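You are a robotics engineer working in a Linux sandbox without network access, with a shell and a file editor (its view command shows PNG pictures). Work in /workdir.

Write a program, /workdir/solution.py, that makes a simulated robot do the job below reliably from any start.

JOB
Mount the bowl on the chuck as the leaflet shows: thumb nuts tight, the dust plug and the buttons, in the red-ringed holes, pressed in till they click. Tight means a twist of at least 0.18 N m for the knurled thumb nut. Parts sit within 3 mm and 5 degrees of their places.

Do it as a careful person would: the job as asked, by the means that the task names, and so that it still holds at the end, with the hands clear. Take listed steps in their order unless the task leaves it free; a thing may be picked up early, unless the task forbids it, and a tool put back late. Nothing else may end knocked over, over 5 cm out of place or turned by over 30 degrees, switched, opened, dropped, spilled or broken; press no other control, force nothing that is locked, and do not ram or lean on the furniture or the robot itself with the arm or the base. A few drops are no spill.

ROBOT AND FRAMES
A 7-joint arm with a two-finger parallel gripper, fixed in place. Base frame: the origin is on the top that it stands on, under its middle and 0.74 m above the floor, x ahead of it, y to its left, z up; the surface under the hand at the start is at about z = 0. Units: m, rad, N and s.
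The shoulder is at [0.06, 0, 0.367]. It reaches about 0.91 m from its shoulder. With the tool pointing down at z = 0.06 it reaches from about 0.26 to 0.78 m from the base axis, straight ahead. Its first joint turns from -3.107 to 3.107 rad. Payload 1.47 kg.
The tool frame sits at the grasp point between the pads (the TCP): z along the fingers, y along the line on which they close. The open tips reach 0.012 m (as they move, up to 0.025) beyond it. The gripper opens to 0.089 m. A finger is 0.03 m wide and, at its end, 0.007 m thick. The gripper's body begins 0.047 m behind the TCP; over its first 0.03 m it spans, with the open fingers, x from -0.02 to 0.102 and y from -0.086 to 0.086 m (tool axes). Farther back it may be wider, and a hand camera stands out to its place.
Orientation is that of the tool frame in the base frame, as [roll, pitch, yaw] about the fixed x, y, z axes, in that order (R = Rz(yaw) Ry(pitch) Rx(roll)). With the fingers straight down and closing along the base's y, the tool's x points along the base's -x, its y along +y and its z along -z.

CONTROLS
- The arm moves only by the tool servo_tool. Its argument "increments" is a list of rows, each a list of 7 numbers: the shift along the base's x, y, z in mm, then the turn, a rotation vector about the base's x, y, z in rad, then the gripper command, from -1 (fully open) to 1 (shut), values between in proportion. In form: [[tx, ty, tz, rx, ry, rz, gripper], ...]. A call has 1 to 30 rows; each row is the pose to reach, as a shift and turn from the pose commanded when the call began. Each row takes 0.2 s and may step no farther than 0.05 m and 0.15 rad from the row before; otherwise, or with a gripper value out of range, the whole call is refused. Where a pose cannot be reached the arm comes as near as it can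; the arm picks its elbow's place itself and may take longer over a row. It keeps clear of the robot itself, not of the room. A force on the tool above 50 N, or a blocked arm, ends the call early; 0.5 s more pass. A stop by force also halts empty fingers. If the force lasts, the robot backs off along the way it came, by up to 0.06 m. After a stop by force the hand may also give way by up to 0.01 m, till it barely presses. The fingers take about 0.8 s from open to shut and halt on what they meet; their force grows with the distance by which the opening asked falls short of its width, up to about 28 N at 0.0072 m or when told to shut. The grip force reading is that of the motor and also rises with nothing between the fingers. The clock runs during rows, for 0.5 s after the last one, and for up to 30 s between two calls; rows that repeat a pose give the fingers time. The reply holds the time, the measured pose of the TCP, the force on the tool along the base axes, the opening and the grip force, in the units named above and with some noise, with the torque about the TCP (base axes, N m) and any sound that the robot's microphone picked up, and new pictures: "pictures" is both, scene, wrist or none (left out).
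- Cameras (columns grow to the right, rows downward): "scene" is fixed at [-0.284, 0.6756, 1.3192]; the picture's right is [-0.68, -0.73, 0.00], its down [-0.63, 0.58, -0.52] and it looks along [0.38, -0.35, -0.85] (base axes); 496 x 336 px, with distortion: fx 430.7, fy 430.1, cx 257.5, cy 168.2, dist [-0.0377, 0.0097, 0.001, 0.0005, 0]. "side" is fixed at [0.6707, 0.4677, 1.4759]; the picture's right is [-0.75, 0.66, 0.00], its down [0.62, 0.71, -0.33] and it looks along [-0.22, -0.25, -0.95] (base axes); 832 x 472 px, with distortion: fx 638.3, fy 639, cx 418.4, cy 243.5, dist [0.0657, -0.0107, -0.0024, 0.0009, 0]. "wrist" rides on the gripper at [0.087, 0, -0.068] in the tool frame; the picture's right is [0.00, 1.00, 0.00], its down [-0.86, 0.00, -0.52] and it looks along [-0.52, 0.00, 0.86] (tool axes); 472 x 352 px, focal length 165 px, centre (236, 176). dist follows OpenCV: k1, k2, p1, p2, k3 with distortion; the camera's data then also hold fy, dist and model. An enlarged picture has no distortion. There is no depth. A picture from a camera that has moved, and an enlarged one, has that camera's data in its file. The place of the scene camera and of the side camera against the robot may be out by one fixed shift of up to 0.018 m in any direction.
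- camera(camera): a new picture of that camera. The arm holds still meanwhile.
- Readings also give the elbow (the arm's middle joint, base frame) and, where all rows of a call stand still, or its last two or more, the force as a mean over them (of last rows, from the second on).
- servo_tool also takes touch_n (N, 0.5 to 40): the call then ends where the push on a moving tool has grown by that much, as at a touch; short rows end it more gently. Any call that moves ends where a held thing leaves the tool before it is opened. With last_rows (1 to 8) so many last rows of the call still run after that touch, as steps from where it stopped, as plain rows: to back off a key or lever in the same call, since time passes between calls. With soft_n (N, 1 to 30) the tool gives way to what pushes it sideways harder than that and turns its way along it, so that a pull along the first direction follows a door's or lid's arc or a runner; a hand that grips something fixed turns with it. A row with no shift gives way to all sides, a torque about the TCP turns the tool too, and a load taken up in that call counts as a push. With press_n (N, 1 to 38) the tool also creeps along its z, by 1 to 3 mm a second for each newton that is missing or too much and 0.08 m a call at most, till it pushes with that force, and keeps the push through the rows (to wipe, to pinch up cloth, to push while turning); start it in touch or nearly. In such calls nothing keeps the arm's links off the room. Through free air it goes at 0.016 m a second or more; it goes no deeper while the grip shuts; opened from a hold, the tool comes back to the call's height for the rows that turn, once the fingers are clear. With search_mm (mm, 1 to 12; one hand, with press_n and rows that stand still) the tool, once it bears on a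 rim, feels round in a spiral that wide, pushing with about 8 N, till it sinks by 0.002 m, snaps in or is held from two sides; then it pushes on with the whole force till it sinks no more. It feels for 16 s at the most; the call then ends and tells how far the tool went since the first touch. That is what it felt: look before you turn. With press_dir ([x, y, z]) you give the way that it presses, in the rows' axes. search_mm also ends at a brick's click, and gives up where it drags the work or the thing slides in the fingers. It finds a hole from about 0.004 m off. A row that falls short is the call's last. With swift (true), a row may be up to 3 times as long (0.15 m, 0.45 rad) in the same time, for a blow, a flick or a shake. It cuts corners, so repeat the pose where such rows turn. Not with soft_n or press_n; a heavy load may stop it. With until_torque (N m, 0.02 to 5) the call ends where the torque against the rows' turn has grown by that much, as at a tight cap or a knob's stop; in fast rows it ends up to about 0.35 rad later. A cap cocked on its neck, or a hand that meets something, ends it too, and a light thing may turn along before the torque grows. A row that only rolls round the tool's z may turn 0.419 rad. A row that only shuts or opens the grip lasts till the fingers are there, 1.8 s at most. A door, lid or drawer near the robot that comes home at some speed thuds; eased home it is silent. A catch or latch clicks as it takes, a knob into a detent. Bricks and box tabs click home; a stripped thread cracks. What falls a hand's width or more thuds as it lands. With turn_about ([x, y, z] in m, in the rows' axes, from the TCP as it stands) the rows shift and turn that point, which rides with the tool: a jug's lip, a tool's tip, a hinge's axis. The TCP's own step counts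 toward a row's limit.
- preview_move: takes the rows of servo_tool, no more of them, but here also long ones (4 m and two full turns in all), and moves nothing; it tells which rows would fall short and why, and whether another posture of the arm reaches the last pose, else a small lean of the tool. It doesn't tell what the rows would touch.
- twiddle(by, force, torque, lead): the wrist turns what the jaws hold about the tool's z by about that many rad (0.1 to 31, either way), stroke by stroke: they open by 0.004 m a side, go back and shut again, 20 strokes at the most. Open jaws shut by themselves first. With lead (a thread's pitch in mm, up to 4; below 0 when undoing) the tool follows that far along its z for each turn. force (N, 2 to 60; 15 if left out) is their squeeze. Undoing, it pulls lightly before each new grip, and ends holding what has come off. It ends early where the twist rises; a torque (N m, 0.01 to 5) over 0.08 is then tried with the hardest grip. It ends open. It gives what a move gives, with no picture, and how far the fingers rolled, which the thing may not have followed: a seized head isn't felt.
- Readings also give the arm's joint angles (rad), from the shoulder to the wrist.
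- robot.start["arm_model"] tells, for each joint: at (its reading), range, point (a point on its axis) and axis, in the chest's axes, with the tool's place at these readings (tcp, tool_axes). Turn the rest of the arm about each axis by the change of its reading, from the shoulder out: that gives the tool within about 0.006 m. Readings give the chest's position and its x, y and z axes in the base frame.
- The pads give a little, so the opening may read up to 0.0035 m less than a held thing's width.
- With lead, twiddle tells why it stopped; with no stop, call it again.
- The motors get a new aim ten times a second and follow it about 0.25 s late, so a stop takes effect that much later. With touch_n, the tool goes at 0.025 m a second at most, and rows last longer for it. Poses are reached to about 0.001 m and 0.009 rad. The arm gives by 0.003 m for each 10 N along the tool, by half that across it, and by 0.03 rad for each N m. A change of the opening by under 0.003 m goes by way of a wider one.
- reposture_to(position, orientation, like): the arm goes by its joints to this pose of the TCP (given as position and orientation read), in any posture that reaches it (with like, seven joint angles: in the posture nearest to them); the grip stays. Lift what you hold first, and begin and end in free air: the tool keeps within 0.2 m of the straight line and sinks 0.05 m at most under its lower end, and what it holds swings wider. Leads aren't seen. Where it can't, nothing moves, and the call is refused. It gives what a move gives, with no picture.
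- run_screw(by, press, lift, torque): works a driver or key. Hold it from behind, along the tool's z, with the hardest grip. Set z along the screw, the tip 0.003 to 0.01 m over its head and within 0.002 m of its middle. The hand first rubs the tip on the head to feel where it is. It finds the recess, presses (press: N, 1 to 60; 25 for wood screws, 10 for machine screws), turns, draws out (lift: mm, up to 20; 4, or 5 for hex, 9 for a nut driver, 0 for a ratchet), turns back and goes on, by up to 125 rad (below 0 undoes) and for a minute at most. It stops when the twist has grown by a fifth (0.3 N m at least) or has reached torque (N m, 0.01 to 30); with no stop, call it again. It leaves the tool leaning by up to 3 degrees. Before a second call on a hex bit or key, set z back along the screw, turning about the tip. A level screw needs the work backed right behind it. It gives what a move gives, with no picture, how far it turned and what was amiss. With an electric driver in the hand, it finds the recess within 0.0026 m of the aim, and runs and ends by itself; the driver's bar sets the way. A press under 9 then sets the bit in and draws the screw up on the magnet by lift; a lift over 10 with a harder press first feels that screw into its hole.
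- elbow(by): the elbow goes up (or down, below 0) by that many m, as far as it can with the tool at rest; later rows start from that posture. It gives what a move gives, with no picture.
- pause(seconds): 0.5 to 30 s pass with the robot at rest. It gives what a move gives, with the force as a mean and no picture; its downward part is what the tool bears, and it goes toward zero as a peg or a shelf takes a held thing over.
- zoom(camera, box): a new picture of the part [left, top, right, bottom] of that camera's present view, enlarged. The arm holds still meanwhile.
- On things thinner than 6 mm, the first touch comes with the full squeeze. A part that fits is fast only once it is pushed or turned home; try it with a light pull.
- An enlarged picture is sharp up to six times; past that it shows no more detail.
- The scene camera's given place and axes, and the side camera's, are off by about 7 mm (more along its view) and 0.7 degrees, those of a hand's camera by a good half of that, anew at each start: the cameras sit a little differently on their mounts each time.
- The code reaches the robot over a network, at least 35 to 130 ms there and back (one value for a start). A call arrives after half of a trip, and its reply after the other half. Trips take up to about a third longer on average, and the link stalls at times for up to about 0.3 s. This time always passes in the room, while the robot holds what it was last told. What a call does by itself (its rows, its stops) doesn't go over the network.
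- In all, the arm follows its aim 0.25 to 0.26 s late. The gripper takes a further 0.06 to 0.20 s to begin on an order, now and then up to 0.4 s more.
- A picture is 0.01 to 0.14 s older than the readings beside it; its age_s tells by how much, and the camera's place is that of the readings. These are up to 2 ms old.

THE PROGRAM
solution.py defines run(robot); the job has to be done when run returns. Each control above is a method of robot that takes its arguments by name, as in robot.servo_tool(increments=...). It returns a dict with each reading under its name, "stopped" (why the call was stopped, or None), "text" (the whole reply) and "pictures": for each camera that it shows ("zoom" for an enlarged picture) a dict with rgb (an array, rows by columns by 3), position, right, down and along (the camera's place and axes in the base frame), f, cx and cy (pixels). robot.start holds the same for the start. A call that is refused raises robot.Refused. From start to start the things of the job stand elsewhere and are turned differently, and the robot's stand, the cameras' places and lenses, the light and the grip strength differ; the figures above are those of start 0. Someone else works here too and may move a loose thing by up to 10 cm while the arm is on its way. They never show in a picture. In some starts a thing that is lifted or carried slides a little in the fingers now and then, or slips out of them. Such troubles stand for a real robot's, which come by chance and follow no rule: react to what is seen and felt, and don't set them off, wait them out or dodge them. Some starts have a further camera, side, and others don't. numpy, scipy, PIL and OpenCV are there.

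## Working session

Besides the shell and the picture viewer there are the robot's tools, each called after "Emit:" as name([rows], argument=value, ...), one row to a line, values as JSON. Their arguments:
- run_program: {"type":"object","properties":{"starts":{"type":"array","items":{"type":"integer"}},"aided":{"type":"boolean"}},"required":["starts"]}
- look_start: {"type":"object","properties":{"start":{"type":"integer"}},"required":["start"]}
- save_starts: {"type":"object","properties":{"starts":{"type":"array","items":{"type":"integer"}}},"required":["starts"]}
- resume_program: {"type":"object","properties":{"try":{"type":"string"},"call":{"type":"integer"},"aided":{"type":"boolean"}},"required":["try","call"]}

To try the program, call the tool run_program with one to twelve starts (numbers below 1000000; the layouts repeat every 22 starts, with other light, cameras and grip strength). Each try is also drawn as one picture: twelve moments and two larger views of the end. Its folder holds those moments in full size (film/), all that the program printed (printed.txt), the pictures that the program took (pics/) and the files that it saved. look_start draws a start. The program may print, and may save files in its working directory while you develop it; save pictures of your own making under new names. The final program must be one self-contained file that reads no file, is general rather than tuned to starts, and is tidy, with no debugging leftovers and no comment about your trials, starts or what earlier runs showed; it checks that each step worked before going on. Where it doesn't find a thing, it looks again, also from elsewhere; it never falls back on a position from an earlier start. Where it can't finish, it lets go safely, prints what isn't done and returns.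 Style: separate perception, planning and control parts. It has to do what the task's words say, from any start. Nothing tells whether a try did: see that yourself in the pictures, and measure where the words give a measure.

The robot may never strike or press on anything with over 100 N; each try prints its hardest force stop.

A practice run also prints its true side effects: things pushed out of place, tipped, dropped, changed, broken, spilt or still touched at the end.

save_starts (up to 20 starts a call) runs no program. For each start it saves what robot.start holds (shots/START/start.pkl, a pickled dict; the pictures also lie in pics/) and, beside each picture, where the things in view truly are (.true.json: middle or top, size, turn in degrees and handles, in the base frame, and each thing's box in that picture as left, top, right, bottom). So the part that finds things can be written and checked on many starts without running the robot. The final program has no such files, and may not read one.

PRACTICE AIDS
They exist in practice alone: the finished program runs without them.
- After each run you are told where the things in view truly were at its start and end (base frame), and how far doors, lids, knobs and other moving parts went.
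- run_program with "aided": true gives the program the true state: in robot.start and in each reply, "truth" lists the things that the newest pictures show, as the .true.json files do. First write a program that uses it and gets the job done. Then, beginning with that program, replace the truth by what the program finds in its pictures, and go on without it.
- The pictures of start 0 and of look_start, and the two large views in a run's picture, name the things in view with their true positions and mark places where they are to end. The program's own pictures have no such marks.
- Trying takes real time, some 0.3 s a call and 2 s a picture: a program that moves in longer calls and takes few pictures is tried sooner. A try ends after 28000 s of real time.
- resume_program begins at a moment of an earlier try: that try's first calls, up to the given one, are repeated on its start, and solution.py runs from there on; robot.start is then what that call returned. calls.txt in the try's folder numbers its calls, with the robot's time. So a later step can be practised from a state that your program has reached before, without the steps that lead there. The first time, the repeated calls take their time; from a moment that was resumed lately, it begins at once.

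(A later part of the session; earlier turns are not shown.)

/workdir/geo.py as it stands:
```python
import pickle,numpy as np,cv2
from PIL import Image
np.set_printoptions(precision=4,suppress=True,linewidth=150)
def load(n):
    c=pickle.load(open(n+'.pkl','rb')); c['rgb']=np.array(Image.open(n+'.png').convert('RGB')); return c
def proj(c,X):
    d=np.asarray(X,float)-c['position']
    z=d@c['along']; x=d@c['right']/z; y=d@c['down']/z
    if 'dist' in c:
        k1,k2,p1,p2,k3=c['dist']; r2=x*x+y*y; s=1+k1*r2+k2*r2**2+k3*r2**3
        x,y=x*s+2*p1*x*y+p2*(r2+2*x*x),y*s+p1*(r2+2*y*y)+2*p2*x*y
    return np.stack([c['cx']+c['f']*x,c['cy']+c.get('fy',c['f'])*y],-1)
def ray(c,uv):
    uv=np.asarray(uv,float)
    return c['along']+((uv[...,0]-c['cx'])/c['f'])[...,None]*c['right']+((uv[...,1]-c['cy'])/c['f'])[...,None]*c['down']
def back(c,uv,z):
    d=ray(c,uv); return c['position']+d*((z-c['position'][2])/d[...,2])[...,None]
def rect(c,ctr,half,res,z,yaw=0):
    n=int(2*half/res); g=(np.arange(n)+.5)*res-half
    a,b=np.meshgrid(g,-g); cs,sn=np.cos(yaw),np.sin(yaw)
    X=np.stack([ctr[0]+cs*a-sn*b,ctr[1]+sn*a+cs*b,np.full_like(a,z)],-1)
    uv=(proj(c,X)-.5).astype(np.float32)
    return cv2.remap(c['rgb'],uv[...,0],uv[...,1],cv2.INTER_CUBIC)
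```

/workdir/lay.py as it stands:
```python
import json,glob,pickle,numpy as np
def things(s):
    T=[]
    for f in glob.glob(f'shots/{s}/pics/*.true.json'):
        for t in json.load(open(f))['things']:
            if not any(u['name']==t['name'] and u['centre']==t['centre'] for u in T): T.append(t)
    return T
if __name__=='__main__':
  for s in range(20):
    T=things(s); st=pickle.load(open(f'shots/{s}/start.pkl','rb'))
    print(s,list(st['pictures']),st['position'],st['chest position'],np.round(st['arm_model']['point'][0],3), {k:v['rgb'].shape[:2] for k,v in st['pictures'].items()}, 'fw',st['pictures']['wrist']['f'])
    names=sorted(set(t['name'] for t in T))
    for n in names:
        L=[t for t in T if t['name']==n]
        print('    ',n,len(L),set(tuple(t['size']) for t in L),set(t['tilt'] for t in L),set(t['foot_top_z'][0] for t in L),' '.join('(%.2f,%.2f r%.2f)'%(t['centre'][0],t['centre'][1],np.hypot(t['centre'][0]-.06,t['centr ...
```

```bash
cd /workdir && cat ba0.py ba1.py | head -220; cat shots/0/pics/000_wrist.true.json | head -c 2500
```

```text
from geo import *
from scipy.optimize import least_squares
from scipy.spatial.transform import Rotation as Rot
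d='runs/006_start0/'
views=[load(d+'cz%d'%k) for k in range(11)]
def dark_dot(c,X,z,half=0.014,res=0.0002):
    im=rect(c,X,half,res,z).astype(float).mean(2)
    if (im==0).mean()>0.02: return None
    bg=np.median(im); lo=np.percentile(im,1)
    m=(im<(bg+lo)/2).astype(np.uint8)
    n,lab,st,cen=cv2.connectedComponentsWithStats(m)
    best=None
    for i in range(1,n):
        dia=2*np.sqrt(st[i,4]/np.pi)*res
        if 0.005<dia<0.011 and abs(st[i,2]-st[i,3])<8 and st[i,4]>0.7*st[i,2]*st[i,3]:
            p=np.array([X[0]+(cen[i,0]+.5)*res-half,X[1]-(cen[i,1]+.5)*res+half,z]); best=(p,dia)
    return best
if __name__=='__main__':
    ims=[rect(views[k],(0.318,0.066),0.15,0.0006,0.018) for k in (0,2,3,5,6,10)]
    Image.fromarray(np.vstack([np.hstack(ims[:3]),np.hstack(ims[3:])])).save('tmp/m.png')
from ba0 import *
def corrected(c,x):
    c=dict(c); B=np.array([c['right'],c['down'],c['along']]).T
    U,_,Vt=np.linalg.svd(B); B=U@Vt
    c['position']=c['position']+B@x[:3]
    B=B@Rot.from_rotvec(x[3:6]).as_matrix()
    c['right'],c['down'],c['along']=B.T
    if len(x)>6: c['f']=c['f']*(1+x[6])
    return c
obs=[]
C=np.array([0.326,0.070])
for k,c in enumerate(views):
    for i in range(4):
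        a=np.pi/4+i*np.pi/2; X=C+0.11*np.array([np.cos(a),np.sin(a)])
        r=dark_dot(c,X,0.018)
        if r: obs.append((k,i,proj(c,r[0])))
print(len(obs))
def res(x,usef):
    h=x[:7] if usef else x[:6]; P=x[7:].reshape(4,3)
    return np.concatenate([proj(corrected(views[k],h),P[i])-uv for k,i,uv in obs]+[x[:7]*0.1])
x0=np.r_[np.zeros(7),np.array([[*(C+0.11*np.array([np.cos(a),np.sin(a)])),0.018] for a in np.pi/4+np.arange(4)*np.pi/2]).ravel()]
for usef in (1,0):
    s=least_squares(res,x0,args=(usef,),loss='soft_l1',f_scale=0.3,x_scale=0.001)
    P=s.x[7:].reshape(4,3)
    if __name__=='__main__':
        print('he',s.x[:7],'rms',np.sqrt(np.mean(s.fun**2)));print(P,P.mean(0),np.linalg.norm(P-P.mean(0),axis=1))
        cov=np.linalg.inv(s.jac.T@s.jac)*np.mean(s.fun**2); print('sd',np.sqrt(np.diag(cov))[:10])
HE=s.x[:6]; CC=P.mean(0); YAW=np.mean([(np.arctan2(*(p-CC)[1::-1])-np.pi/4-i*np.pi/2+np.pi)%(2*np.pi)-np.pi for i,p in enumerate(P)])
if __name__=='__main__':
    print(YAW); print(s.fun[:-7].reshape(-1,2).T)
{"time_s": 0.0, "things": [{"name": "bowl jaw", "centre": [0.204, 0.254, 0.005], "size": [0.143, 0.106, 0.01], "yaw": -17.0, "tilt": 0, "foot_top_z": [0.0, 0.01], "box": [313, 0, 337, 18]}, {"name": "bowl jaw", "centre": [0.185, 0.52, 0.005], "size": [0.143, 0.106, 0.01], "yaw": 105.0, "tilt": 0, "foot_top_z": [0.0, 0.01]}, {"name": "bowl jaw", "centre": [0.435, 0.308, 0.005], "size": [0.143, 0.106, 0.01], "yaw": 25.0, "tilt": 0, "foot_top_z": [0.0, 0.01], "box": [296, 71, 349, 138]}, {"name": "bowl jaw", "centre": [0.383, 0.496, 0.005], "size": [0.143, 0.106, 0.01], "yaw": 95.0, "tilt": 0, "foot_top_z": [0.0, 0.01], "box": [390, 54, 472, 115]}, {"name": "upturned cherry bowl", "centre": [0.497, -0.313, 0.035], "size": [0.156, 0.156, 0.07], "yaw": -35.0,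 "tilt": 0, "foot_top_z": [0.0, 0.07], "box": [0, 105, 89, 172]}, {"name": "red dust plug", "centre": [-0.014, -0.23, 0.02], "size": [0.025, 0.025, 0.04], "yaw": 70.0, "tilt": 0, "foot_top_z": [0.0, 0.04]}, {"name": "knurled thumb nut", "centre": [0.478, 0.127, 0.009], "size": [0.026, 0.026, 0.018], "yaw": -75.0, "tilt": 0, "foot_top_z": [0.0, 0.018], "box": [233, 127, 244, 140]}, {"name": "rubber button", "centre": [0.337, -0.069, 0.015], "size": [0.019, 0.019, 0.029], "yaw": -163.0, "tilt": 0, "foot_top_z": [0.0, 0.029], "box": [121, 52, 137, 63]}, {"name": "rubber button", "centre": [0.506, 0.011, 0.015], "size": [0.019, 0.019, 0.029], "yaw": -42.0, "tilt": 0, "foot_top_z": [0.0, 0.029], "box": [184, 142, 193, 152]}, {"name": "knurled thumb nut", "centre": [0.53, 0.07, 0.009], "size": [0.026, 0.026, 0.018], "yaw": -31.0, "tilt": 0, "foot_top_z": [0.0, 0.018], "box": [209, 149, 220, 161]}, {"name": "rubber button", "centre": [0.205, -0.433, 0.015], "size": [0.019, 0.019, 0.029], "yaw": 33.0, "tilt": 0, "foot_top_z": [0.0, 0.029]}, {"name": "knurled thumb nut", "centre": [0.491, -0.064, 0.009], "size": [0.026, 0.026, 0.018], "yaw": -159.0, "tilt": 0, "foot_top_z": [0.0, 0.018], "box": [149, 133, 163, 145]}, {"name": "rubber button", "centre": [0.145, -0.051, 0.015], "size": [0.019, 0.019, 0.029], "yaw": 46.0, "tilt": 0, "foot_top_z": [0.0, 0.029]}, {"name": "rubber button", "centre": [0.407, -0.122, 0.015], "size": [0.019, 0.019, 0.029], "yaw": -85.0, "tilt": 0, "foot_top_z": [0.0, 0.029], "box": [107, 94, 122, 105]}, {"name": "knurled thumb nut", "centre": [0.557, 0.006, 0.009], "size": [0.026, 0.026, 0.018], "yaw": 42.0, "tilt": 0, "foot_top_z": [0.0, 0.018], "box": [184, 159, 196, 170]}, {"name": "rubbe
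```

```bash
cd /workdir && cat mosaic0.py; cat mont.py; python lay.py; ls tmp runs
```

```text
from geo import *
ims=[]
for s in range(20):
    P=pickle.load(open(f'shots/{s}/start.pkl','rb'))['pictures']
    A=[rect(P[k],(0.2,0.05),0.95,0.005,0) for k in ('scene','side')]
    im=np.where((A[1].sum(2)>0)[...,None],A[1],A[0]).copy()
    cv2.circle(im,(int((0.06-0.2+0.95)/0.005),int((0.05+0.95)/0.005)),int(0.5/0.005),(0,255,0),1)
    cv2.putText(im,str(s),(5,20),0,0.7,(255,255,0),2)
    ims.append(im)
Image.fromarray(np.vstack([np.hstack(ims[i:i+5]) for i in range(0,20,5)])).save('tmp/m2.png')
import sys
from PIL import Image
def mont(files,out,cols=2,scale=1.0,rot=0):
    ims=[Image.open(f).convert('RGB') for f in files]
    if rot: ims=[i.rotate(rot,expand=True) for i in ims]
    if scale!=1: ims=[i.resize((int(i.width*scale),int(i.height*scale)),Image.LANCZOS) for i in ims]
    w=max(i.width for i in ims);h=max(i.height for i in ims)
    rows=(len(ims)+cols-1)//cols
    M=Image.new('RGB',(w*cols,h*rows))
    for k,i in enumerate(ims): M.paste(i,((k%cols)*w,(k//cols)*h))
    M.save(out)
if __name__=='__main__':
    mont(sys.argv[5:],sys.argv[1],int(sys.argv[2]),float(sys.argv[3]),int(sys.argv[4]))
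0 ['scene', 'wrist', 'side'] [0.4473, 0.1192, 0.3131] [0.0, 0.0001, 0.3668] [0.06 0.   0.  ] {'scene': (336, 496), 'wrist': (352, 472), 'side': (472, 832)} fw 164.7
     bowl jaw 4 {(0.143, 0.106, 0.01)} {0} {0.0} (0.20,0.25 r0.29) (0.18,0.52 r0.53) (0.43,0.31 r0.49) (0.38,0.50 r0.59)
     knurled thumb nut 4 {(0.026, 0.026, 0.018)} {0} {0.0} (0.48,0.13 r0.44) (0.53,0.07 r0.48) (0.49,-0.06 r0.44) (0.56,0.01 r0.50)
     red dust plug 1 {(0.025, 0.025, 0.04)} {0} {0.0} (-0.01,-0.23 r0.24)
     rubber button 6 {(0.019, 0.019, 0.029)} {0} {0.0} (0.34,-0.07 r0.29) (0.51,0.01 r0.45) (0.20,-0.43 r0.46) (0.14,-0.05 r0.10) (0.41,-0.12 r0.37) (0.16,-0.22 r0.24)
     upturned cherry bowl 1 {(0.156, 0.156, 0.07)} {0} {0.0} (0.50,-0.31 r0.54)
1 ['scene', 'wrist', 'side'] [0.5019, 0.0157, 0.3492] [0.0002, -0.0, 0.3671] [0.06 0.   0.  ] {'scene': (336, 496), 'wrist': (352, 472), 'side': (472, 832)} fw 164.7
     bowl jaw 4 {(0.143, 0.106, 0.01)} {0} {0.0} (0.22,0.17 r0.23) (0.33,0.39 r0.48) (0.44,0.16 r0.41) (0.49,0.36 r0.56)
     knurled thumb nut 4 {(0.026, 0.026, 0.018)} {0} {0.0} (0.62,-0.31 r0.64) (0.46,-0.01 r0.40) (0.35,-0.57 r0.64) (0.58,-0.21 r0.56)
     red dust plug 1 {(0.025, 0.025, 0.04)} {0} {0.0} (0.40,-0.20 r0.39)
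     rubber button 6 {(0.019, 0.019, 0.029)} {0} {0.0} (0.46,-0.15 r0.43) (0.09,-0.51 r0.51) (0.07,-0.32 r0.32) (0.30,-0.33 r0.41) (0.51,-0.21 r0.49) (0.55,-0.28 r0.57)
     upturned cherry bowl 1 {(0.156, 0.156, 0.07)} {0} {0.0} (0.43,-0.34 r0.51)
2 ['scene', 'wrist', 'side'] [0.2889, -0.2827, 0.3861] [-0.0001, -0.0001, 0.3673] [0.06 0.   0.  ] {'scene': (336, 496), 'wrist': (352, 472), 'side': (472, 832)} fw 164.7
     bowl jaw 4 {(0.143, 0.106, 0.01)} {0} {0.0} (0.23,0.09 r0.19) (0.21,0.27 r0.31) (0.39,0.08 r0.34) (0.40,0.31 r0.46)
     knurled thumb nut 4 {(0.026, 0.026, 0.018)} {0} {0.0} (0.42,-0.09 r0.37) (0.46,-0.37 r0.55) (0.52,-0.36 r0.58) (0.58,-0.42 r0.67)
     red dust plug 1 {(0.025, 0.025, 0.04)} {0} {0.0} (0.39,-0.27 r0.42)
     rubber button 6 {(0.019, 0.019, 0.029)} {0, 180} {0.0} (0.26,-0.47 r0.51) (0.19,-0.33 r0.35) (0.38,-0.34 r0.46) (0.21,-0.66 r0.68) (0.37,-0.40 r0.51) (0.03,-0.46 r0.46)
     upturned cherry bowl 1 {(0.156, 0.156, 0.07)} {0} {0.0} (0.39,-0.52 r0.61)
3 ['scene', 'wrist', 'side'] [0.4127, -0.2095, 0.378] [0.0001, 0.0, 0.3672] [0.06 0.   0.  ] {'scene': (336, 496), 'wrist': (352, 472), 'side': (472, 832)} fw 164.7
     bowl jaw 4 {(0.143, 0.106, 0.01)} {0} {0.0} (0.12,0.27 r0.27) (0.16,0.49 r0.50) (0.40,0.34 r0.48) (0.46,0.57 r0.69)
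     knurled thumb nut 4 {(0.026, 0.026, 0.018)} {0} {0.0} (0.35,-0.27 r0.40) (0.54,-0.01 r0.48) (0.41,-0.27 r0.44) (0.61,-0.16 r0.58)
     peg board 1 {(0.256, 0.096, 0.018)} {0} {0.0} (0.23,-0.23 r0.29)
     red dust plug 1 {(0.025, 0.025, 0.04)} {0} {0.0} (0.40,-0.13 r0.36)
     rubber button 5 {(0.019, 0.019, 0.029)} {0} {0.0} (0.33,-0.36 r0.45) (0.29,-0.42 r0.48) (0.49,-0.14 r0.46) (0.49,0.06 r0.43) (0.37,-0.36 r0.48)
     upturned cherry bowl 1 {(0.156, 0.156, 0.07)} {0} {0.0} (0.54,-0.32 r0.57)
4 ['scene', 'wrist', 'side'] [0.4584, -0.0633, 0.3168] [0.0001, 0.0001, 0.3669] [0.06 0.   0.  ] {'scene': (336, 496), 'wrist': (352, 472), 'side': (472, 832)} fw 164.7
     bowl jaw 4 {(0.143, 0.106, 0.01)} {0} {0.0} (0.19,0.22 r0.26) (0.08,0.43 r0.43) (0.41,0.26 r0.43) (0.36,0.44 r0.53)
     knurled thumb nut 4 {(0.026, 0.026, 0.018)} {0} {0.0} (0.64,-0.23 r0.62) (0.49,-0.03 r0.43) (0.49,0.04 r0.43) (0.53,0.14 r0.49)
     red dust plug 1 {(0.025, 0.025, 0.04)} {0} {0.0} (0.20,-0.41 r0.44)
     rubber button 6 {(0.019, 0.019, 0.029)} {0, 87} {0.0, -0.005} (0.35,-0.13 r0.32) (0.05,-0.25 r0.25) (0.15,-0.09 r0.12) (0.36,-0.08 r0.31) (0.27,-0.40 r0.45) (0.44,-0.02 r0.38)
     upturned cherry bowl 1 {(0.156, 0.156, 0.07)} {0} {0.0} (0.42,-0.27 r0.45)
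5 ['scene', 'wrist', 'side'] [0.4593, 0.0583, 0.2872] [0.0, -0.0, 0.367] [0.06 0.   0.  ] {'scene': (336, 496), 'wrist': (352, 472), 'side': (472, 832)} fw 164.7
     bowl jaw 4 {(0.143, 0.106, 0.01)} {0} {0.0} (0.24,0.14 r0.23) (0.10,0.38 r0.38) (0.45,0.14 r0.42) (0.38,0.38 r0.50)
     knurled thumb nut 4 {(0.026, 0.026, 0.018)} {0} {0.0} (0.51,-0.14 r0.47) (0.37,-0.49 r0.58) (0.45,-0.14 r0.42) (0.55,-0.19 r0.53)
     red dust plug 1 {(0.025, 0.025, 0.04)} {0} {0.0} (0.11,-0.40 r0.41)
     rubber button 6 {(0.019, 0.019, 0.029)} {0, 87} {0.0, -0.005, -0.003} (0.49,-0.21 r0.47) (0.23,-0.53 r0.56) (0.50,-0.08 r0.45) (0.44,-0.19 r0.42) (0.31,-0.31 r0.40) (0.28,-0.16 r0.27)
     upturned cherry bowl 1 {(0.156, 0.156, 0.07)} {0} {0.0} (0.42,-0.37 r0.52)
6 ['scene', 'wrist', 'side'] [0.4617, 0.0313, 0.2994] [-0.0, -0.0, 0.3671] [0.06 0.   0.  ] {'scene': (336, 496), 'wrist': (352, 472), 'side': (472, 832)} fw 164.7
     bowl jaw 4 {(0.143, 0.106, 0.01)} {0} {0.0} (0.16,0.30 r0.32) (0.18,0.54 r0.55) (0.39,0.38 r0.50) (0.38,0.57 r0.66)
     knurled thumb nut 4 {(0.026, 0.026, 0.018)} {0} {0.0} (0.15,0.03 r0.10) (0.46,0.23 r0.46) (0.42,0.05 r0.36) (0.64,0.02 r0.58)
     red dust plug 1 {(0.025, 0.025, 0.04)} {0} {0.0} (0.51,0.26 r0.52)
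     rubber button 6 {(0.019, 0.019, 0.029)} {0, 180} {0.0} (0.07,-0.26 r0.26) (0.53,-0.00 r0.47) (0.35,-0.03 r0.29) (0.31,-0.30 r0.39) (0.36,-0.31 r0.43) (0.53,-0.18 r0.51)
     upturned cherry bowl 1 {(0.156, 0.156, 0.07)} {0} {0.0} (0.41,-0.17 r0.39)
7 ['scene', 'wrist', 'side'] [0.4629, -0.012, 0.3189] [-0.0001, -0.0001, 0.367] [0.06 0.   0.  ] {'scene': (336, 496), 'wrist': (352, 472), 'side': (472, 832)} fw 164.7
     bowl jaw 4 {(0.143, 0.106, 0.01)} {0} {0.0} (0.18,0.31 r0.33) (0.16,0.50 r0.51) (0.36,0.36 r0.47) (0.46,0.55 r0.68)
     knurled thumb nut 4 {(0.026, 0.026, 0.018)} {0} {0.0} (0.45,0.17 r0.43) (0.47,-0.07 r0.41) (0.39,0.23 r0.40) (0.55,0.01 r0.49)
     red dust plug 1 {(0.025, 0.025, 0.04)} {90} {-0.002} (0.22,-0.06 r0.17)
     rubber button 6 {(0.019, 0.019, 0.029)} {0} {0.0} (0.07,-0.31 r0.31) (0.40,-0.28 r0.44) (0.43,-0.18 r0.42) (0.21,-0.01 r0.15) (0.14,-0.23 r0.25) (0.36,-0.11 r0.32)
     upturned cherry bowl 1 {(0.156, 0.156, 0.07)} {0} {0.0} (0.56,-0.33 r0.60)
8 ['scene', 'wrist', 'side'] [0.4536, -0.2052, 0.3197] [0.0, 0.0001, 0.367] [0.06 0.   0.  ] {'scene': (336, 496), 'wrist': (352, 472), 'side': (472, 832)} fw 164.7
     bowl jaw 4 {(0.143, 0.106, 0.01)} {0} {0.0} (0.28,0.15 r0.27) (0.21,0.42 r0.45) (0.47,0.14 r0.43) (0.42,0.34 r0.50)
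     knurled thumb nut 4 {(0.026, 0.026, 0.018)} {0} {0.0} (0.48,-0.14 r0.44) (0.33,-0.47 r0.54) (0.64,-0.28 r0.64) (0.55,-0.09 r0.50)
     red dust plug 1 {(0.025, 0.025, 0.04)} {0} {0.0} (0.23,-0.55 r0.57)
     rubber button 6 {(0.019, 0.019, 0.029)} {0, 180} {0.0} (0.25,-0.23 r0.30) (0.35,-0.22 r0.36) (0.59,-0.23 r0.58) (0.10,-0.19 r0.20) (0.59,-0.33 r0.63) (0.06,-0.45 r0.45)
     upturned cherry bowl 1 {(0.156, 0.156, 0.07)} {0} {0.0} (0.47,-0.49 r0.64)
9 ['scene', 'wrist', 'side'] [0.4573, -0.0729, 0.3736] [-0.0001, -0.0, 0.3671] [0.06 0.   0.  ] {'scene': (336, 496), 'wrist': (352, 472), 'side': (472, 832)} fw 164.7
     bowl jaw 4 {(0.143, 0.106, 0.01)} {0} {0.0} (0.25,0.17 r0.25) (0.18,0.32 r0.34) (0.44,0.12 r0.40) (0.44,0.30 r0.49)
     knurled thumb nut 4 {(0.026, 0.026, 0.018)} {0} {0.0} (0.14,-0.41 r0.41) (0.52,-0.08 r0.47) (0.50,-0.39 r0.58) (0.59,-0.22 r0.58)
     red dust plug 1 {(0.025, 0.025, 0.04)} {0} {0.0} (0.51,-0.18 r0.49)
     rubber button 6 {(0.019, 0.019, 0.029)} {0, 87} {0.0, -0.005} (0.02,-0.48 r0.48) (0.20,-0.58 r0.60) (0.13,-0.55 r0.56) (0.13,-0.23 r0.24) (0.56,-0.29 r0.58) (0.32,-0.22 r0.34)
     upturned cherry bowl 1 {(0.156, 0.156, 0.07)} {0} {0.0} (0.52,-0.52 r0.70)
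10 ['scene', 'wrist', 'side'] [0.4041, 0.23, 0.384] [0.0002, -0.0, 0.3669] [0.06 0.   0.  ] {'scene': (336, 496), 'wrist': (352, 472), 'side': (472, 832)} fw 164.7
     bowl jaw 4 {(0.143, 0.106, 0.01)} {0} {0.0} (0.01,0.29 r0.29) (-0.24,0.18 r0.35) (0.00,0.48 r0.48) (-0.24,0.44 r0.53)
     knurled thumb nut 4 {(0.026, 0.026, 0.018)} {0} {0.0} (0.38,0.41 r0.52) (0.28,0.53 r0.58) (0.35,0.61 r0.68) (0.32,0.47 r0.53)
     red dust plug 1 {(0.025, 0.025, 0.04)} {0} {0.0} (0.43,0.06 r0.37)
     rubber button 6 {(0.019, 0.019, 0.029)} {0, 180} {0.0} (0.49,0.09 r0.44) (0.35,0.45 r0.54) (0.60,0.15 r0.56) (0.39,0.31 r0.45) (0.50,0.35 r0.56) (0.33,0.53 r0.59)
     upturned cherry bowl 1 {(0.156, 0.156, 0.07)} {0} {0.0} (0.53,0.51 r0.69)
11 ['scene', 'wrist', 'side'] [0.4021, 0.086, 0.3712] [-0.0002, 0.0001, 0.367] [0.06 0.   0.  ] {'scene': (336, 496), 'wrist': (352, 472), 'side': (472, 832)} fw 164.7
     bowl jaw 4 {(0.143, 0.106, 0.01)} {0} {0.0} (0.01,0.32 r0.32) (-0.13,0.41 r0.45) (0.16,0.41 r0.43) (0.01,0.57 r0.58)
     knurled thumb nut 4 {(0.026, 0.026, 0.018)} {0} {0.0} (0.41,0.18 r0.40) (0.48,0.29 r0.51) (0.51,-0.00 r0.45) (0.62,-0.08 r0.56)
     red dust plug 1 {(0.025, 0.025, 0.04)} {0} {0.0} (0.39,0.26 r0.42)
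     rubber button 6 {(0.019, 0.019, 0.029)} {0} {0.0} (0.58,-0.24 r0.57) (0.49,0.18 r0.47) (0.38,-0.20 r0.38) (0.55,-0.17 r0.52) (0.15,-0.05 r0.10) (0.52,-0.27 r0.53)
     upturned cherry bowl 1 {(0.156, 0.156, 0.07)} {0} {0.0} (0.65,0.12 r0.60)
12 ['scene', 'wrist', 'side'] [0.4697, 0.254, 0.3904] [0.0002, -0.0001, 0.367] [0.06 0.   0.  ] {'scene': (336, 496), 'wrist': (352, 472), 'side': (472, 832)} fw 164.7
     bowl jaw 3 {(0.143, 0.106, 0.01)} {0} {0.0} (0.08,0.28 r0.28) (0.20,0.46 r0.48) (0.08,0.61 r0.61)
     knurled thumb nut 4 {(0.026, 0.026, 0.018)} {0} {0.0} (0.21,0.08 r0.17) (0.48,0.16 r0.45) (0.37,0.08 r0.32) (0.52,0.07 r0.47)
     red dust plug 1 {(0.025, 0.025, 0.04)} {0} {0.0} (0.36,-0.19 r0.36)
     rubber button 7 {(0.019, 0.019, 0.029)} {0, 87} {0.0, -0.005} (0.16,0.02 r0.10) (0.59,-0.21 r0.57) (0.42,0.03 r0.36) (0.31,0.05 r0.26) (0.47,0.32 r0.52) (0.51,-0.23 r0.50) (0.39,0.26 r0.42)
     upturned cherry bowl 1 {(0.156, 0.156, 0.07)} {0} {0.0} (0.66,-0.03 r0.60)
13 ['scene', 'wrist', 'side'] [0.4483, 0.1145, 0.2938] [0.0001, 0.0002, 0.367] [0.06 0.   0.  ] {'scene': (336, 496), 'wrist': (352, 472), 'side': (472, 832)} fw 164.7
     bowl jaw 4 {(0.143, 0.106, 0.01)} {0} {0.0} (0.19,0.21 r0.25) (0.21,0.52 r0.54) (0.39,0.31 r0.45) (0.42,0.53 r0.64)
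     knurled thumb nut 4 {(0.026, 0.026, 0.018)} {0} {0.0} (0.42,-0.07 r0.37) (0.47,0.00 r0.41) (0.53,0.05 r0.47) (0.46,0.12 r0.42)
     red dust plug 1 {(0.025, 0.025, 0.04)} {0} {0.0} (0.44,-0.12 r0.40)
     rubber button 6 {(0.019, 0.019, 0.029)} {0, 180} {0.0} (0.27,-0.12 r0.24) (0.22,-0.39 r0.42) (0.38,-0.17 r0.36) (0.16,-0.38 r0.39) (0.46,-0.19 r0.44) (0.26,-0.23 r0.31)
     upturned cherry bowl 1 {(0.156, 0.156, 0.07)} {0} {0.0} (0.51,-0.34 r0.56)
14 ['scene', 'wrist', 'side'] [0.1732, 0.4561, 0.3621] [-0.0001, -0.0001, 0.3668] [0.06 0.   0.  ] {'scene': (336, 496), 'wrist': (352, 472), 'side': (472, 832)} fw 164.7
     bowl jaw 4 {(0.143, 0.106, 0.01)} {0} {0.0} (0.22,0.12 r0.20) (0.07,0.27 r0.27) (0.19,0.46 r0.48) (-0.03,0.47 r0.48)
     knurled thumb nut 4 {(0.026, 0.026, 0.018)} {0} {0.0} (0.65,0.37 r0.70) (0.37,0.62 r0.69) (0.48,0.56 r0.71) (0.41,0.45 r0.57)
     red dust plug 1 {(0.025, 0.025, 0.04)} {0} {0.0} (0.45,0.63 r0.74)
     rubber button 6 {(0.019, 0.019, 0.029)} {0} {0.0} (0.62,0.03 r0.56) (0.84,0.20 r0.81) (0.53,0.39 r0.61) (0.58,0.04 r0.52) (0.61,-0.02 r0.55) (0.55,0.11 r0.50)
     upturned cherry bowl 1 {(0.156, 0.156, 0.07)} {0} {0.0} (0.70,0.55 r0.84)
15 ['scene', 'wrist', 'side'] [0.455, 0.0847, 0.2988] [-0.0001, -0.0, 0.3669] [0.06 0.   0.  ] {'scene': (336, 496), 'wrist': (352, 472), 'side': (472, 832)} fw 164.7
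     bowl jaw 4 {(0.143, 0.106, 0.01)} {0} {0.0} (0.29,0.18 r0.29) (0.25,0.46 r0.50) (0.47,0.16 r0.44) (0.45,0.43 r0.58)
     knurled thumb nut 4 {(0.026, 0.026, 0.018)} {0} {0.0} (0.53,-0.15 r0.49) (0.36,-0.40 r0.50) (0.42,-0.38 r0.52) (0.56,-0.10 r0.51)
     red dust plug 1 {(0.025, 0.025, 0.04)} {0} {0.0} (0.36,-0.52 r0.60)
     rubber button 6 {(0.019, 0.019, 0.029)} {0} {0.0} (0.27,-0.52 r0.56) (0.45,-0.17 r0.43) (0.36,-0.16 r0.34) (0.41,-0.32 r0.47) (0.46,0.01 r0.40) (0.48,-0.06 r0.42)
     upturned cherry bowl 1 {(0.156, 0.156, 0.07)} {0} {0.0} (0.57,-0.40 r0.65)
16 ['scene', 'wrist', 'side'] [0.4588, -0.0618, 0.332] [0.0, -0.0001, 0.3669] [0.06 0.   0.  ] {'scene': (336, 496), 'wrist': (352, 472), 'side': (472, 832)} fw 164.7
     bowl jaw 4 {(0.143, 0.106, 0.01)} {0} {0.0} (0.24,0.18 r0.26) (0.14,0.37 r0.38) (0.41,0.17 r0.39) (0.39,0.38 r0.50)
     knurled thumb nut 4 {(0.026, 0.026, 0.018)} {0} {0.0} (0.07,-0.26 r0.26) (0.51,-0.13 r0.47) (0.57,-0.30 r0.60) (0.42,0.03 r0.36)
     red dust plug 1 {(0.025, 0.025, 0.04)} {0} {0.0} (0.50,-0.07 r0.44)
     rubber button 6 {(0.019, 0.019, 0.029)} {0} {0.0} (0.26,-0.19 r0.28) (0.28,-0.49 r0.54) (0.00,-0.36 r0.37) (0.22,-0.54 r0.56) (0.08,-0.45 r0.45) (0.13,-0.14 r0.16)
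     upturned cherry bowl 1 {(0.156, 0.156, 0.07)} {0} {0.0} (0.38,-0.33 r0.46)
17 ['scene', 'wrist', 'side'] [0.4392, 0.0952, 0.3326] [-0.0001, 0.0, 0.367] [0.06 0.   0.  ] {'scene': (336, 496), 'wrist': (352, 472), 'side': (472, 832)} fw 164.7
     bowl jaw 4 {(0.143, 0.106, 0.01)} {0} {0.0} (0.24,0.14 r0.23) (0.20,0.41 r0.43) (0.43,0.17 r0.41) (0.45,0.42 r0.57)
     knurled thumb nut 4 {(0.026, 0.026, 0.018)} {0} {0.0} (0.51,-0.05 r0.46) (0.44,-0.15 r0.41) (0.50,0.02 r0.44) (0.34,-0.41 r0.50)
     red dust plug 1 {(0.025, 0.025, 0.04)} {0} {0.0} (0.07,-0.25 r0.25)
     rubber button 6 {(0.019, 0.019, 0.029)} {0} {0.0} (0.25,-0.14 r0.24) (0.17,-0.32 r0.34) (0.10,-0.39 r0.39) (0.47,-0.11 r0.43) (0.56,-0.25 r0.56) (0.41,-0.23 r0.42)
     upturned cherry bowl 1 {(0.156, 0.156, 0.07)} {0} {0.0} (0.50,-0.36 r0.57)
18 ['scene', 'wrist', 'side'] [0.1487, -0.3508, 0.3112] [0.0002, -0.0003, 0.367] [0.06 0.   0.  ] {'scene': (336, 496), 'wrist': (352, 472), 'side': (472, 832)} fw 164.7
     bowl jaw 4 {(0.143, 0.106, 0.01)} {0} {0.0} (0.21,0.12 r0.19) (0.11,0.35 r0.35) (0.39,0.14 r0.36) (0.32,0.39 r0.47)
     knurled thumb nut 4 {(0.026, 0.026, 0.018)} {0} {0.0} (0.46,-0.12 r0.41) (0.56,-0.27 r0.57) (0.49,-0.24 r0.50) (0.32,-0.23 r0.35)
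     red dust plug 1 {(0.025, 0.025, 0.04)} {0} {0.0} (0.41,-0.31 r0.47)
     rubber button 6 {(0.019, 0.019, 0.029)} {0} {0.0} (0.07,-0.48 r0.48) (0.06,-0.24 r0.24) (0.46,-0.33 r0.52) (0.37,-0.36 r0.47) (0.26,-0.60 r0.64) (0.28,-0.36 r0.42)
     upturned cherry bowl 1 {(0.156, 0.156, 0.07)} {0} {0.0} (0.47,-0.51 r0.65)
19 ['scene', 'wrist', 'side'] [0.4526, -0.256, 0.3946] [-0.0, 0.0001, 0.3671] [0.06 0.   0.  ] {'scene': (336, 496), 'wrist': (352, 472), 'side': (472, 832)} fw 164.7
     bowl jaw 4 {(0.143, 0.106, 0.01)} {0} {0.0} (0.19,0.26 r0.29) (0.14,0.50 r0.51) (0.45,0.31 r0.49) (0.37,0.53 r0.61)
     knurled thumb nut 4 {(0.026, 0.026, 0.018)} {0} {0.0} (0.36,-0.12 r0.32) (0.53,0.09 r0.47) (0.54,0.04 r0.48) (0.33,-0.23 r0.35)
     red dust plug 1 {(0.025, 0.025, 0.04)} {0} {0.0} (0.50,-0.09 r0.45)
     rubber button 6 {(0.019, 0.019, 0.029)} {0} {0.0} (0.45,-0.10 r0.40) (0.35,-0.32 r0.43) (0.35,-0.27 r0.40) (0.08,-0.28 r0.28) (0.43,-0.03 r0.37) (0.37,-0.17 r0.35)
     upturned cherry bowl 1 {(0.156, 0.156, 0.07)} {0} {0.0} (0.53,-0.24 r0.53)
runs:
002_start1
003_start0
004_start0
005_start0
006_start0
007_start0
008_start0
009_start0
010_start0
011_start0
012_start0
013_start10
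013_start6

tmp:
m.png
m2.png
m3.png
```

View /workdir/start0/pics/000_side.png

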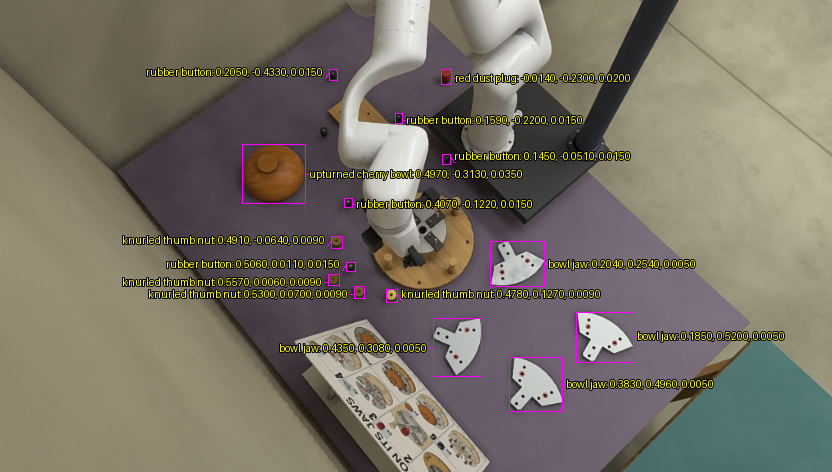

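View /workdir/tmp/m2.png

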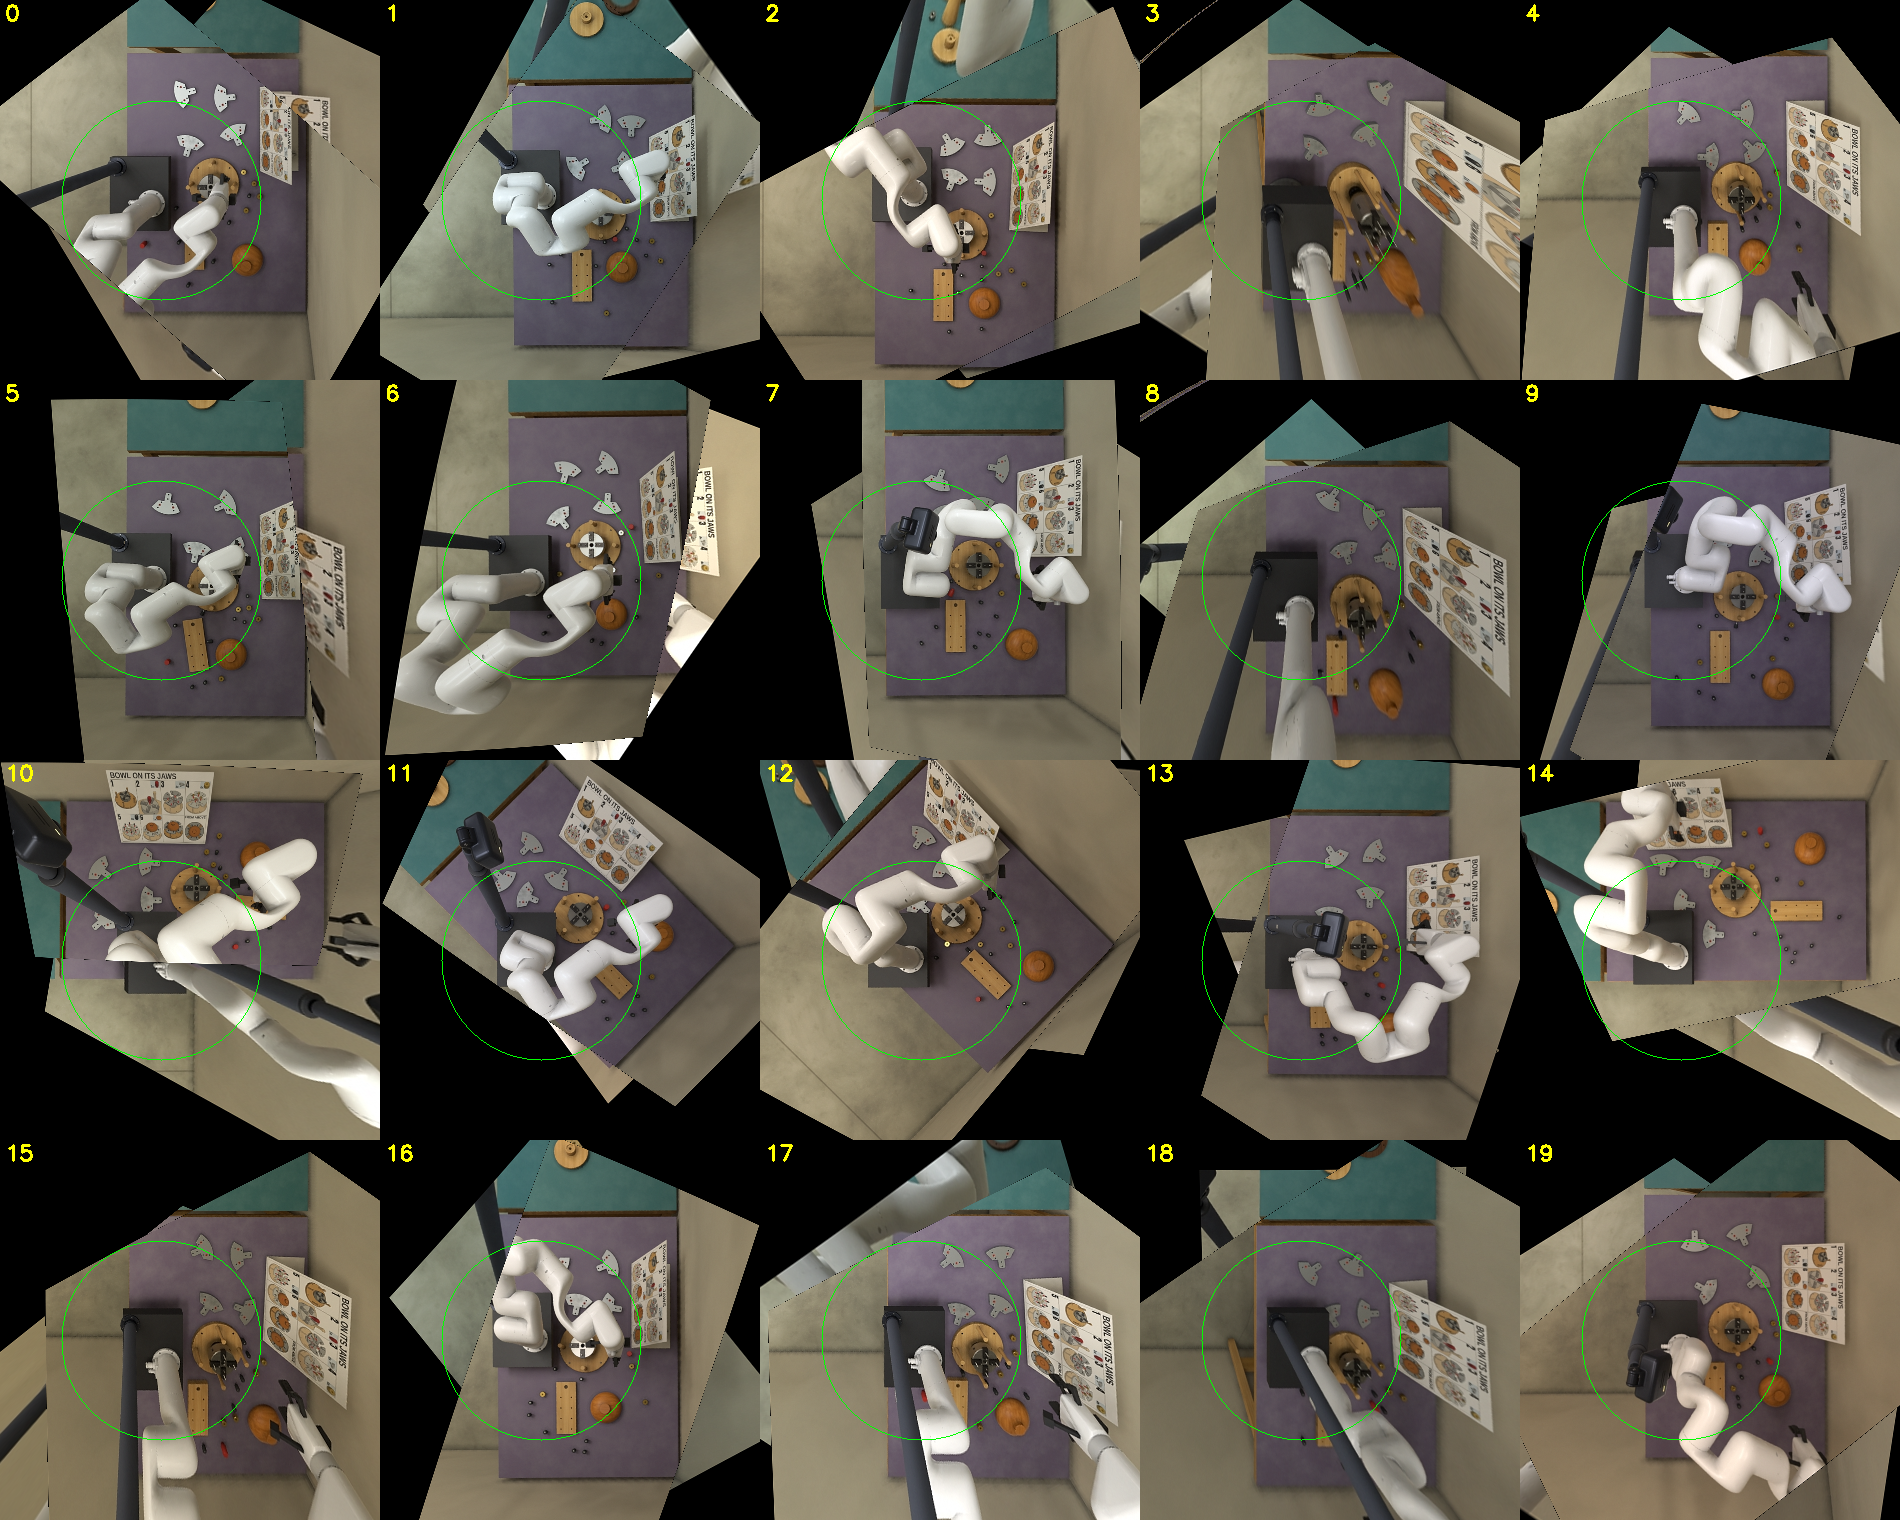

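```bash
cd /workdir && ls runs/013_start10 runs/012_start0 runs/011_start0 runs/009_start0 runs/006_start0 runs/005_start0 | tr '\n' ' '; python mont.py tmp/m.png 4 0.8 0 $(ls runs/013_start10/s*.png | head -16); python -c "
from PIL import Image; import glob
print(Image.open(sorted(glob.glob('runs/013_start10/s*.png'))[0]).size)"
```

```text
runs/005_start0: bowl0.pkl bowl0.png bowl1.pkl bowl1.png bowlz0.pkl bowlz0.png bowlz1.pkl bowlz1.png but0.pkl but0.png but1.pkl but1.png butz0.pkl butz0.png butz1.pkl butz1.png c0.pkl c0.png c1.pkl c1.png c2.pkl c2.png c3.pkl c3.png calls.txt cz0.pkl cz0.png cz1.pkl cz1.png cz2.pkl cz2.png cz3.pkl cz3.png film film.png jaw0.pkl jaw0.png jaw1.pkl jaw1.png jawz0.pkl jawz0.png jawz1.pkl jawz1.png nut0.pkl nut0.png nut1.pkl nut1.png nutz0.pkl nutz0.png nutz1.pkl nutz1.png p0.pkl p0.png p1.pkl p1.png p2.pkl p2.png p3.pkl p3.png p4.pkl p4.png p5.pkl p5.png p6.pkl p6.png p7.pkl p7.png pics printed.txt solution.py w2.pkl w2.png  runs/006_start0: c0.pkl c0.png c1.pkl c1.png c10.pkl c10.png c2.pkl c2.png c3.pkl c3.png c4.pkl c4.png c5.pkl c5.png c6.pkl c6.png c7.pkl c7.png c8.pkl c8.png c9.pkl c9.png calls.txt cr0.pkl cr1.pkl cr10.pkl cr2.pkl cr3.pkl cr4.pkl cr5.pkl cr6.pkl cr7.pkl cr8.pkl cr9.pkl cz0.pkl cz0.png cz1.pkl cz1.png cz10.pkl cz10.png cz2.pkl cz2.png cz3.pkl cz3.png cz4.pkl cz4.png cz5.pkl cz5.png cz6.pkl cz6.png cz7.pkl cz7.png cz8.pkl cz8.png cz9.pkl cz9.png film film.png j0.pkl j0.png j1.pkl j1.png j2.pkl j2.png jz0.pkl jz0.png jz1.pkl jz1.png jz2.pkl jz2.png pics printed.txt solution.py  runs/009_start0: calls.txt film film.png jaw_held.pkl jaw_held.png jaw_held2.pkl jaw_held2.png jaw_pre.pkl jaw_pre.png jaw_scene.pkl jaw_scene.png jaw_side.pkl jaw_side.png jaw_touch.pkl jaw_touch.png pics plug_in.pkl plug_in.png printed.txt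 solution.py  runs/011_start0: calls.txt film film.png nut_held.pkl nut_held.png nut_touch.pkl nut_touch.png nut_tw0.pkl nut_tw0.png nut_tw1.pkl nut_tw1.png nut_tw2.pkl nut_tw2.png nut_tw3.pkl nut_tw3.png pics printed.txt solution.py  runs/012_start0: b0_held.pkl b0_held.png b0_in.pkl b0_in.png b0_over.pkl b0_over.png b0_pre.pkl b0_pre.png b0_pre0.pkl b0_pre0.png b1_held.pkl b1_held.png b1_in.pkl b1_in.png b1_over.pkl b1_over.png b1_pre.pkl b1_pre.png b1_pre0.pkl b1_pre0.png bowl_held.pkl bowl_held.png calls.txt film film.png pics printed.txt solution.py  runs/013_start10: calls.txt film film.png pics printed.txt s0L.pkl s0L.png s0R.pkl s0R.png s1L.pkl s1L.png s1R.pkl s1R.png s2L.pkl s2L.png s2R.pkl s2R.png s3L.pkl s3L.png s3R.pkl s3R.png s4L.pkl s4L.png s4R.pkl s4R.png s5L.pkl s5L.png s5R.pkl s5R.png s6L.pkl s6L.png s6R.pkl s6R.png s7L.pkl s7L.png s7R.pkl s7R.png solution.py (472, 352)
```

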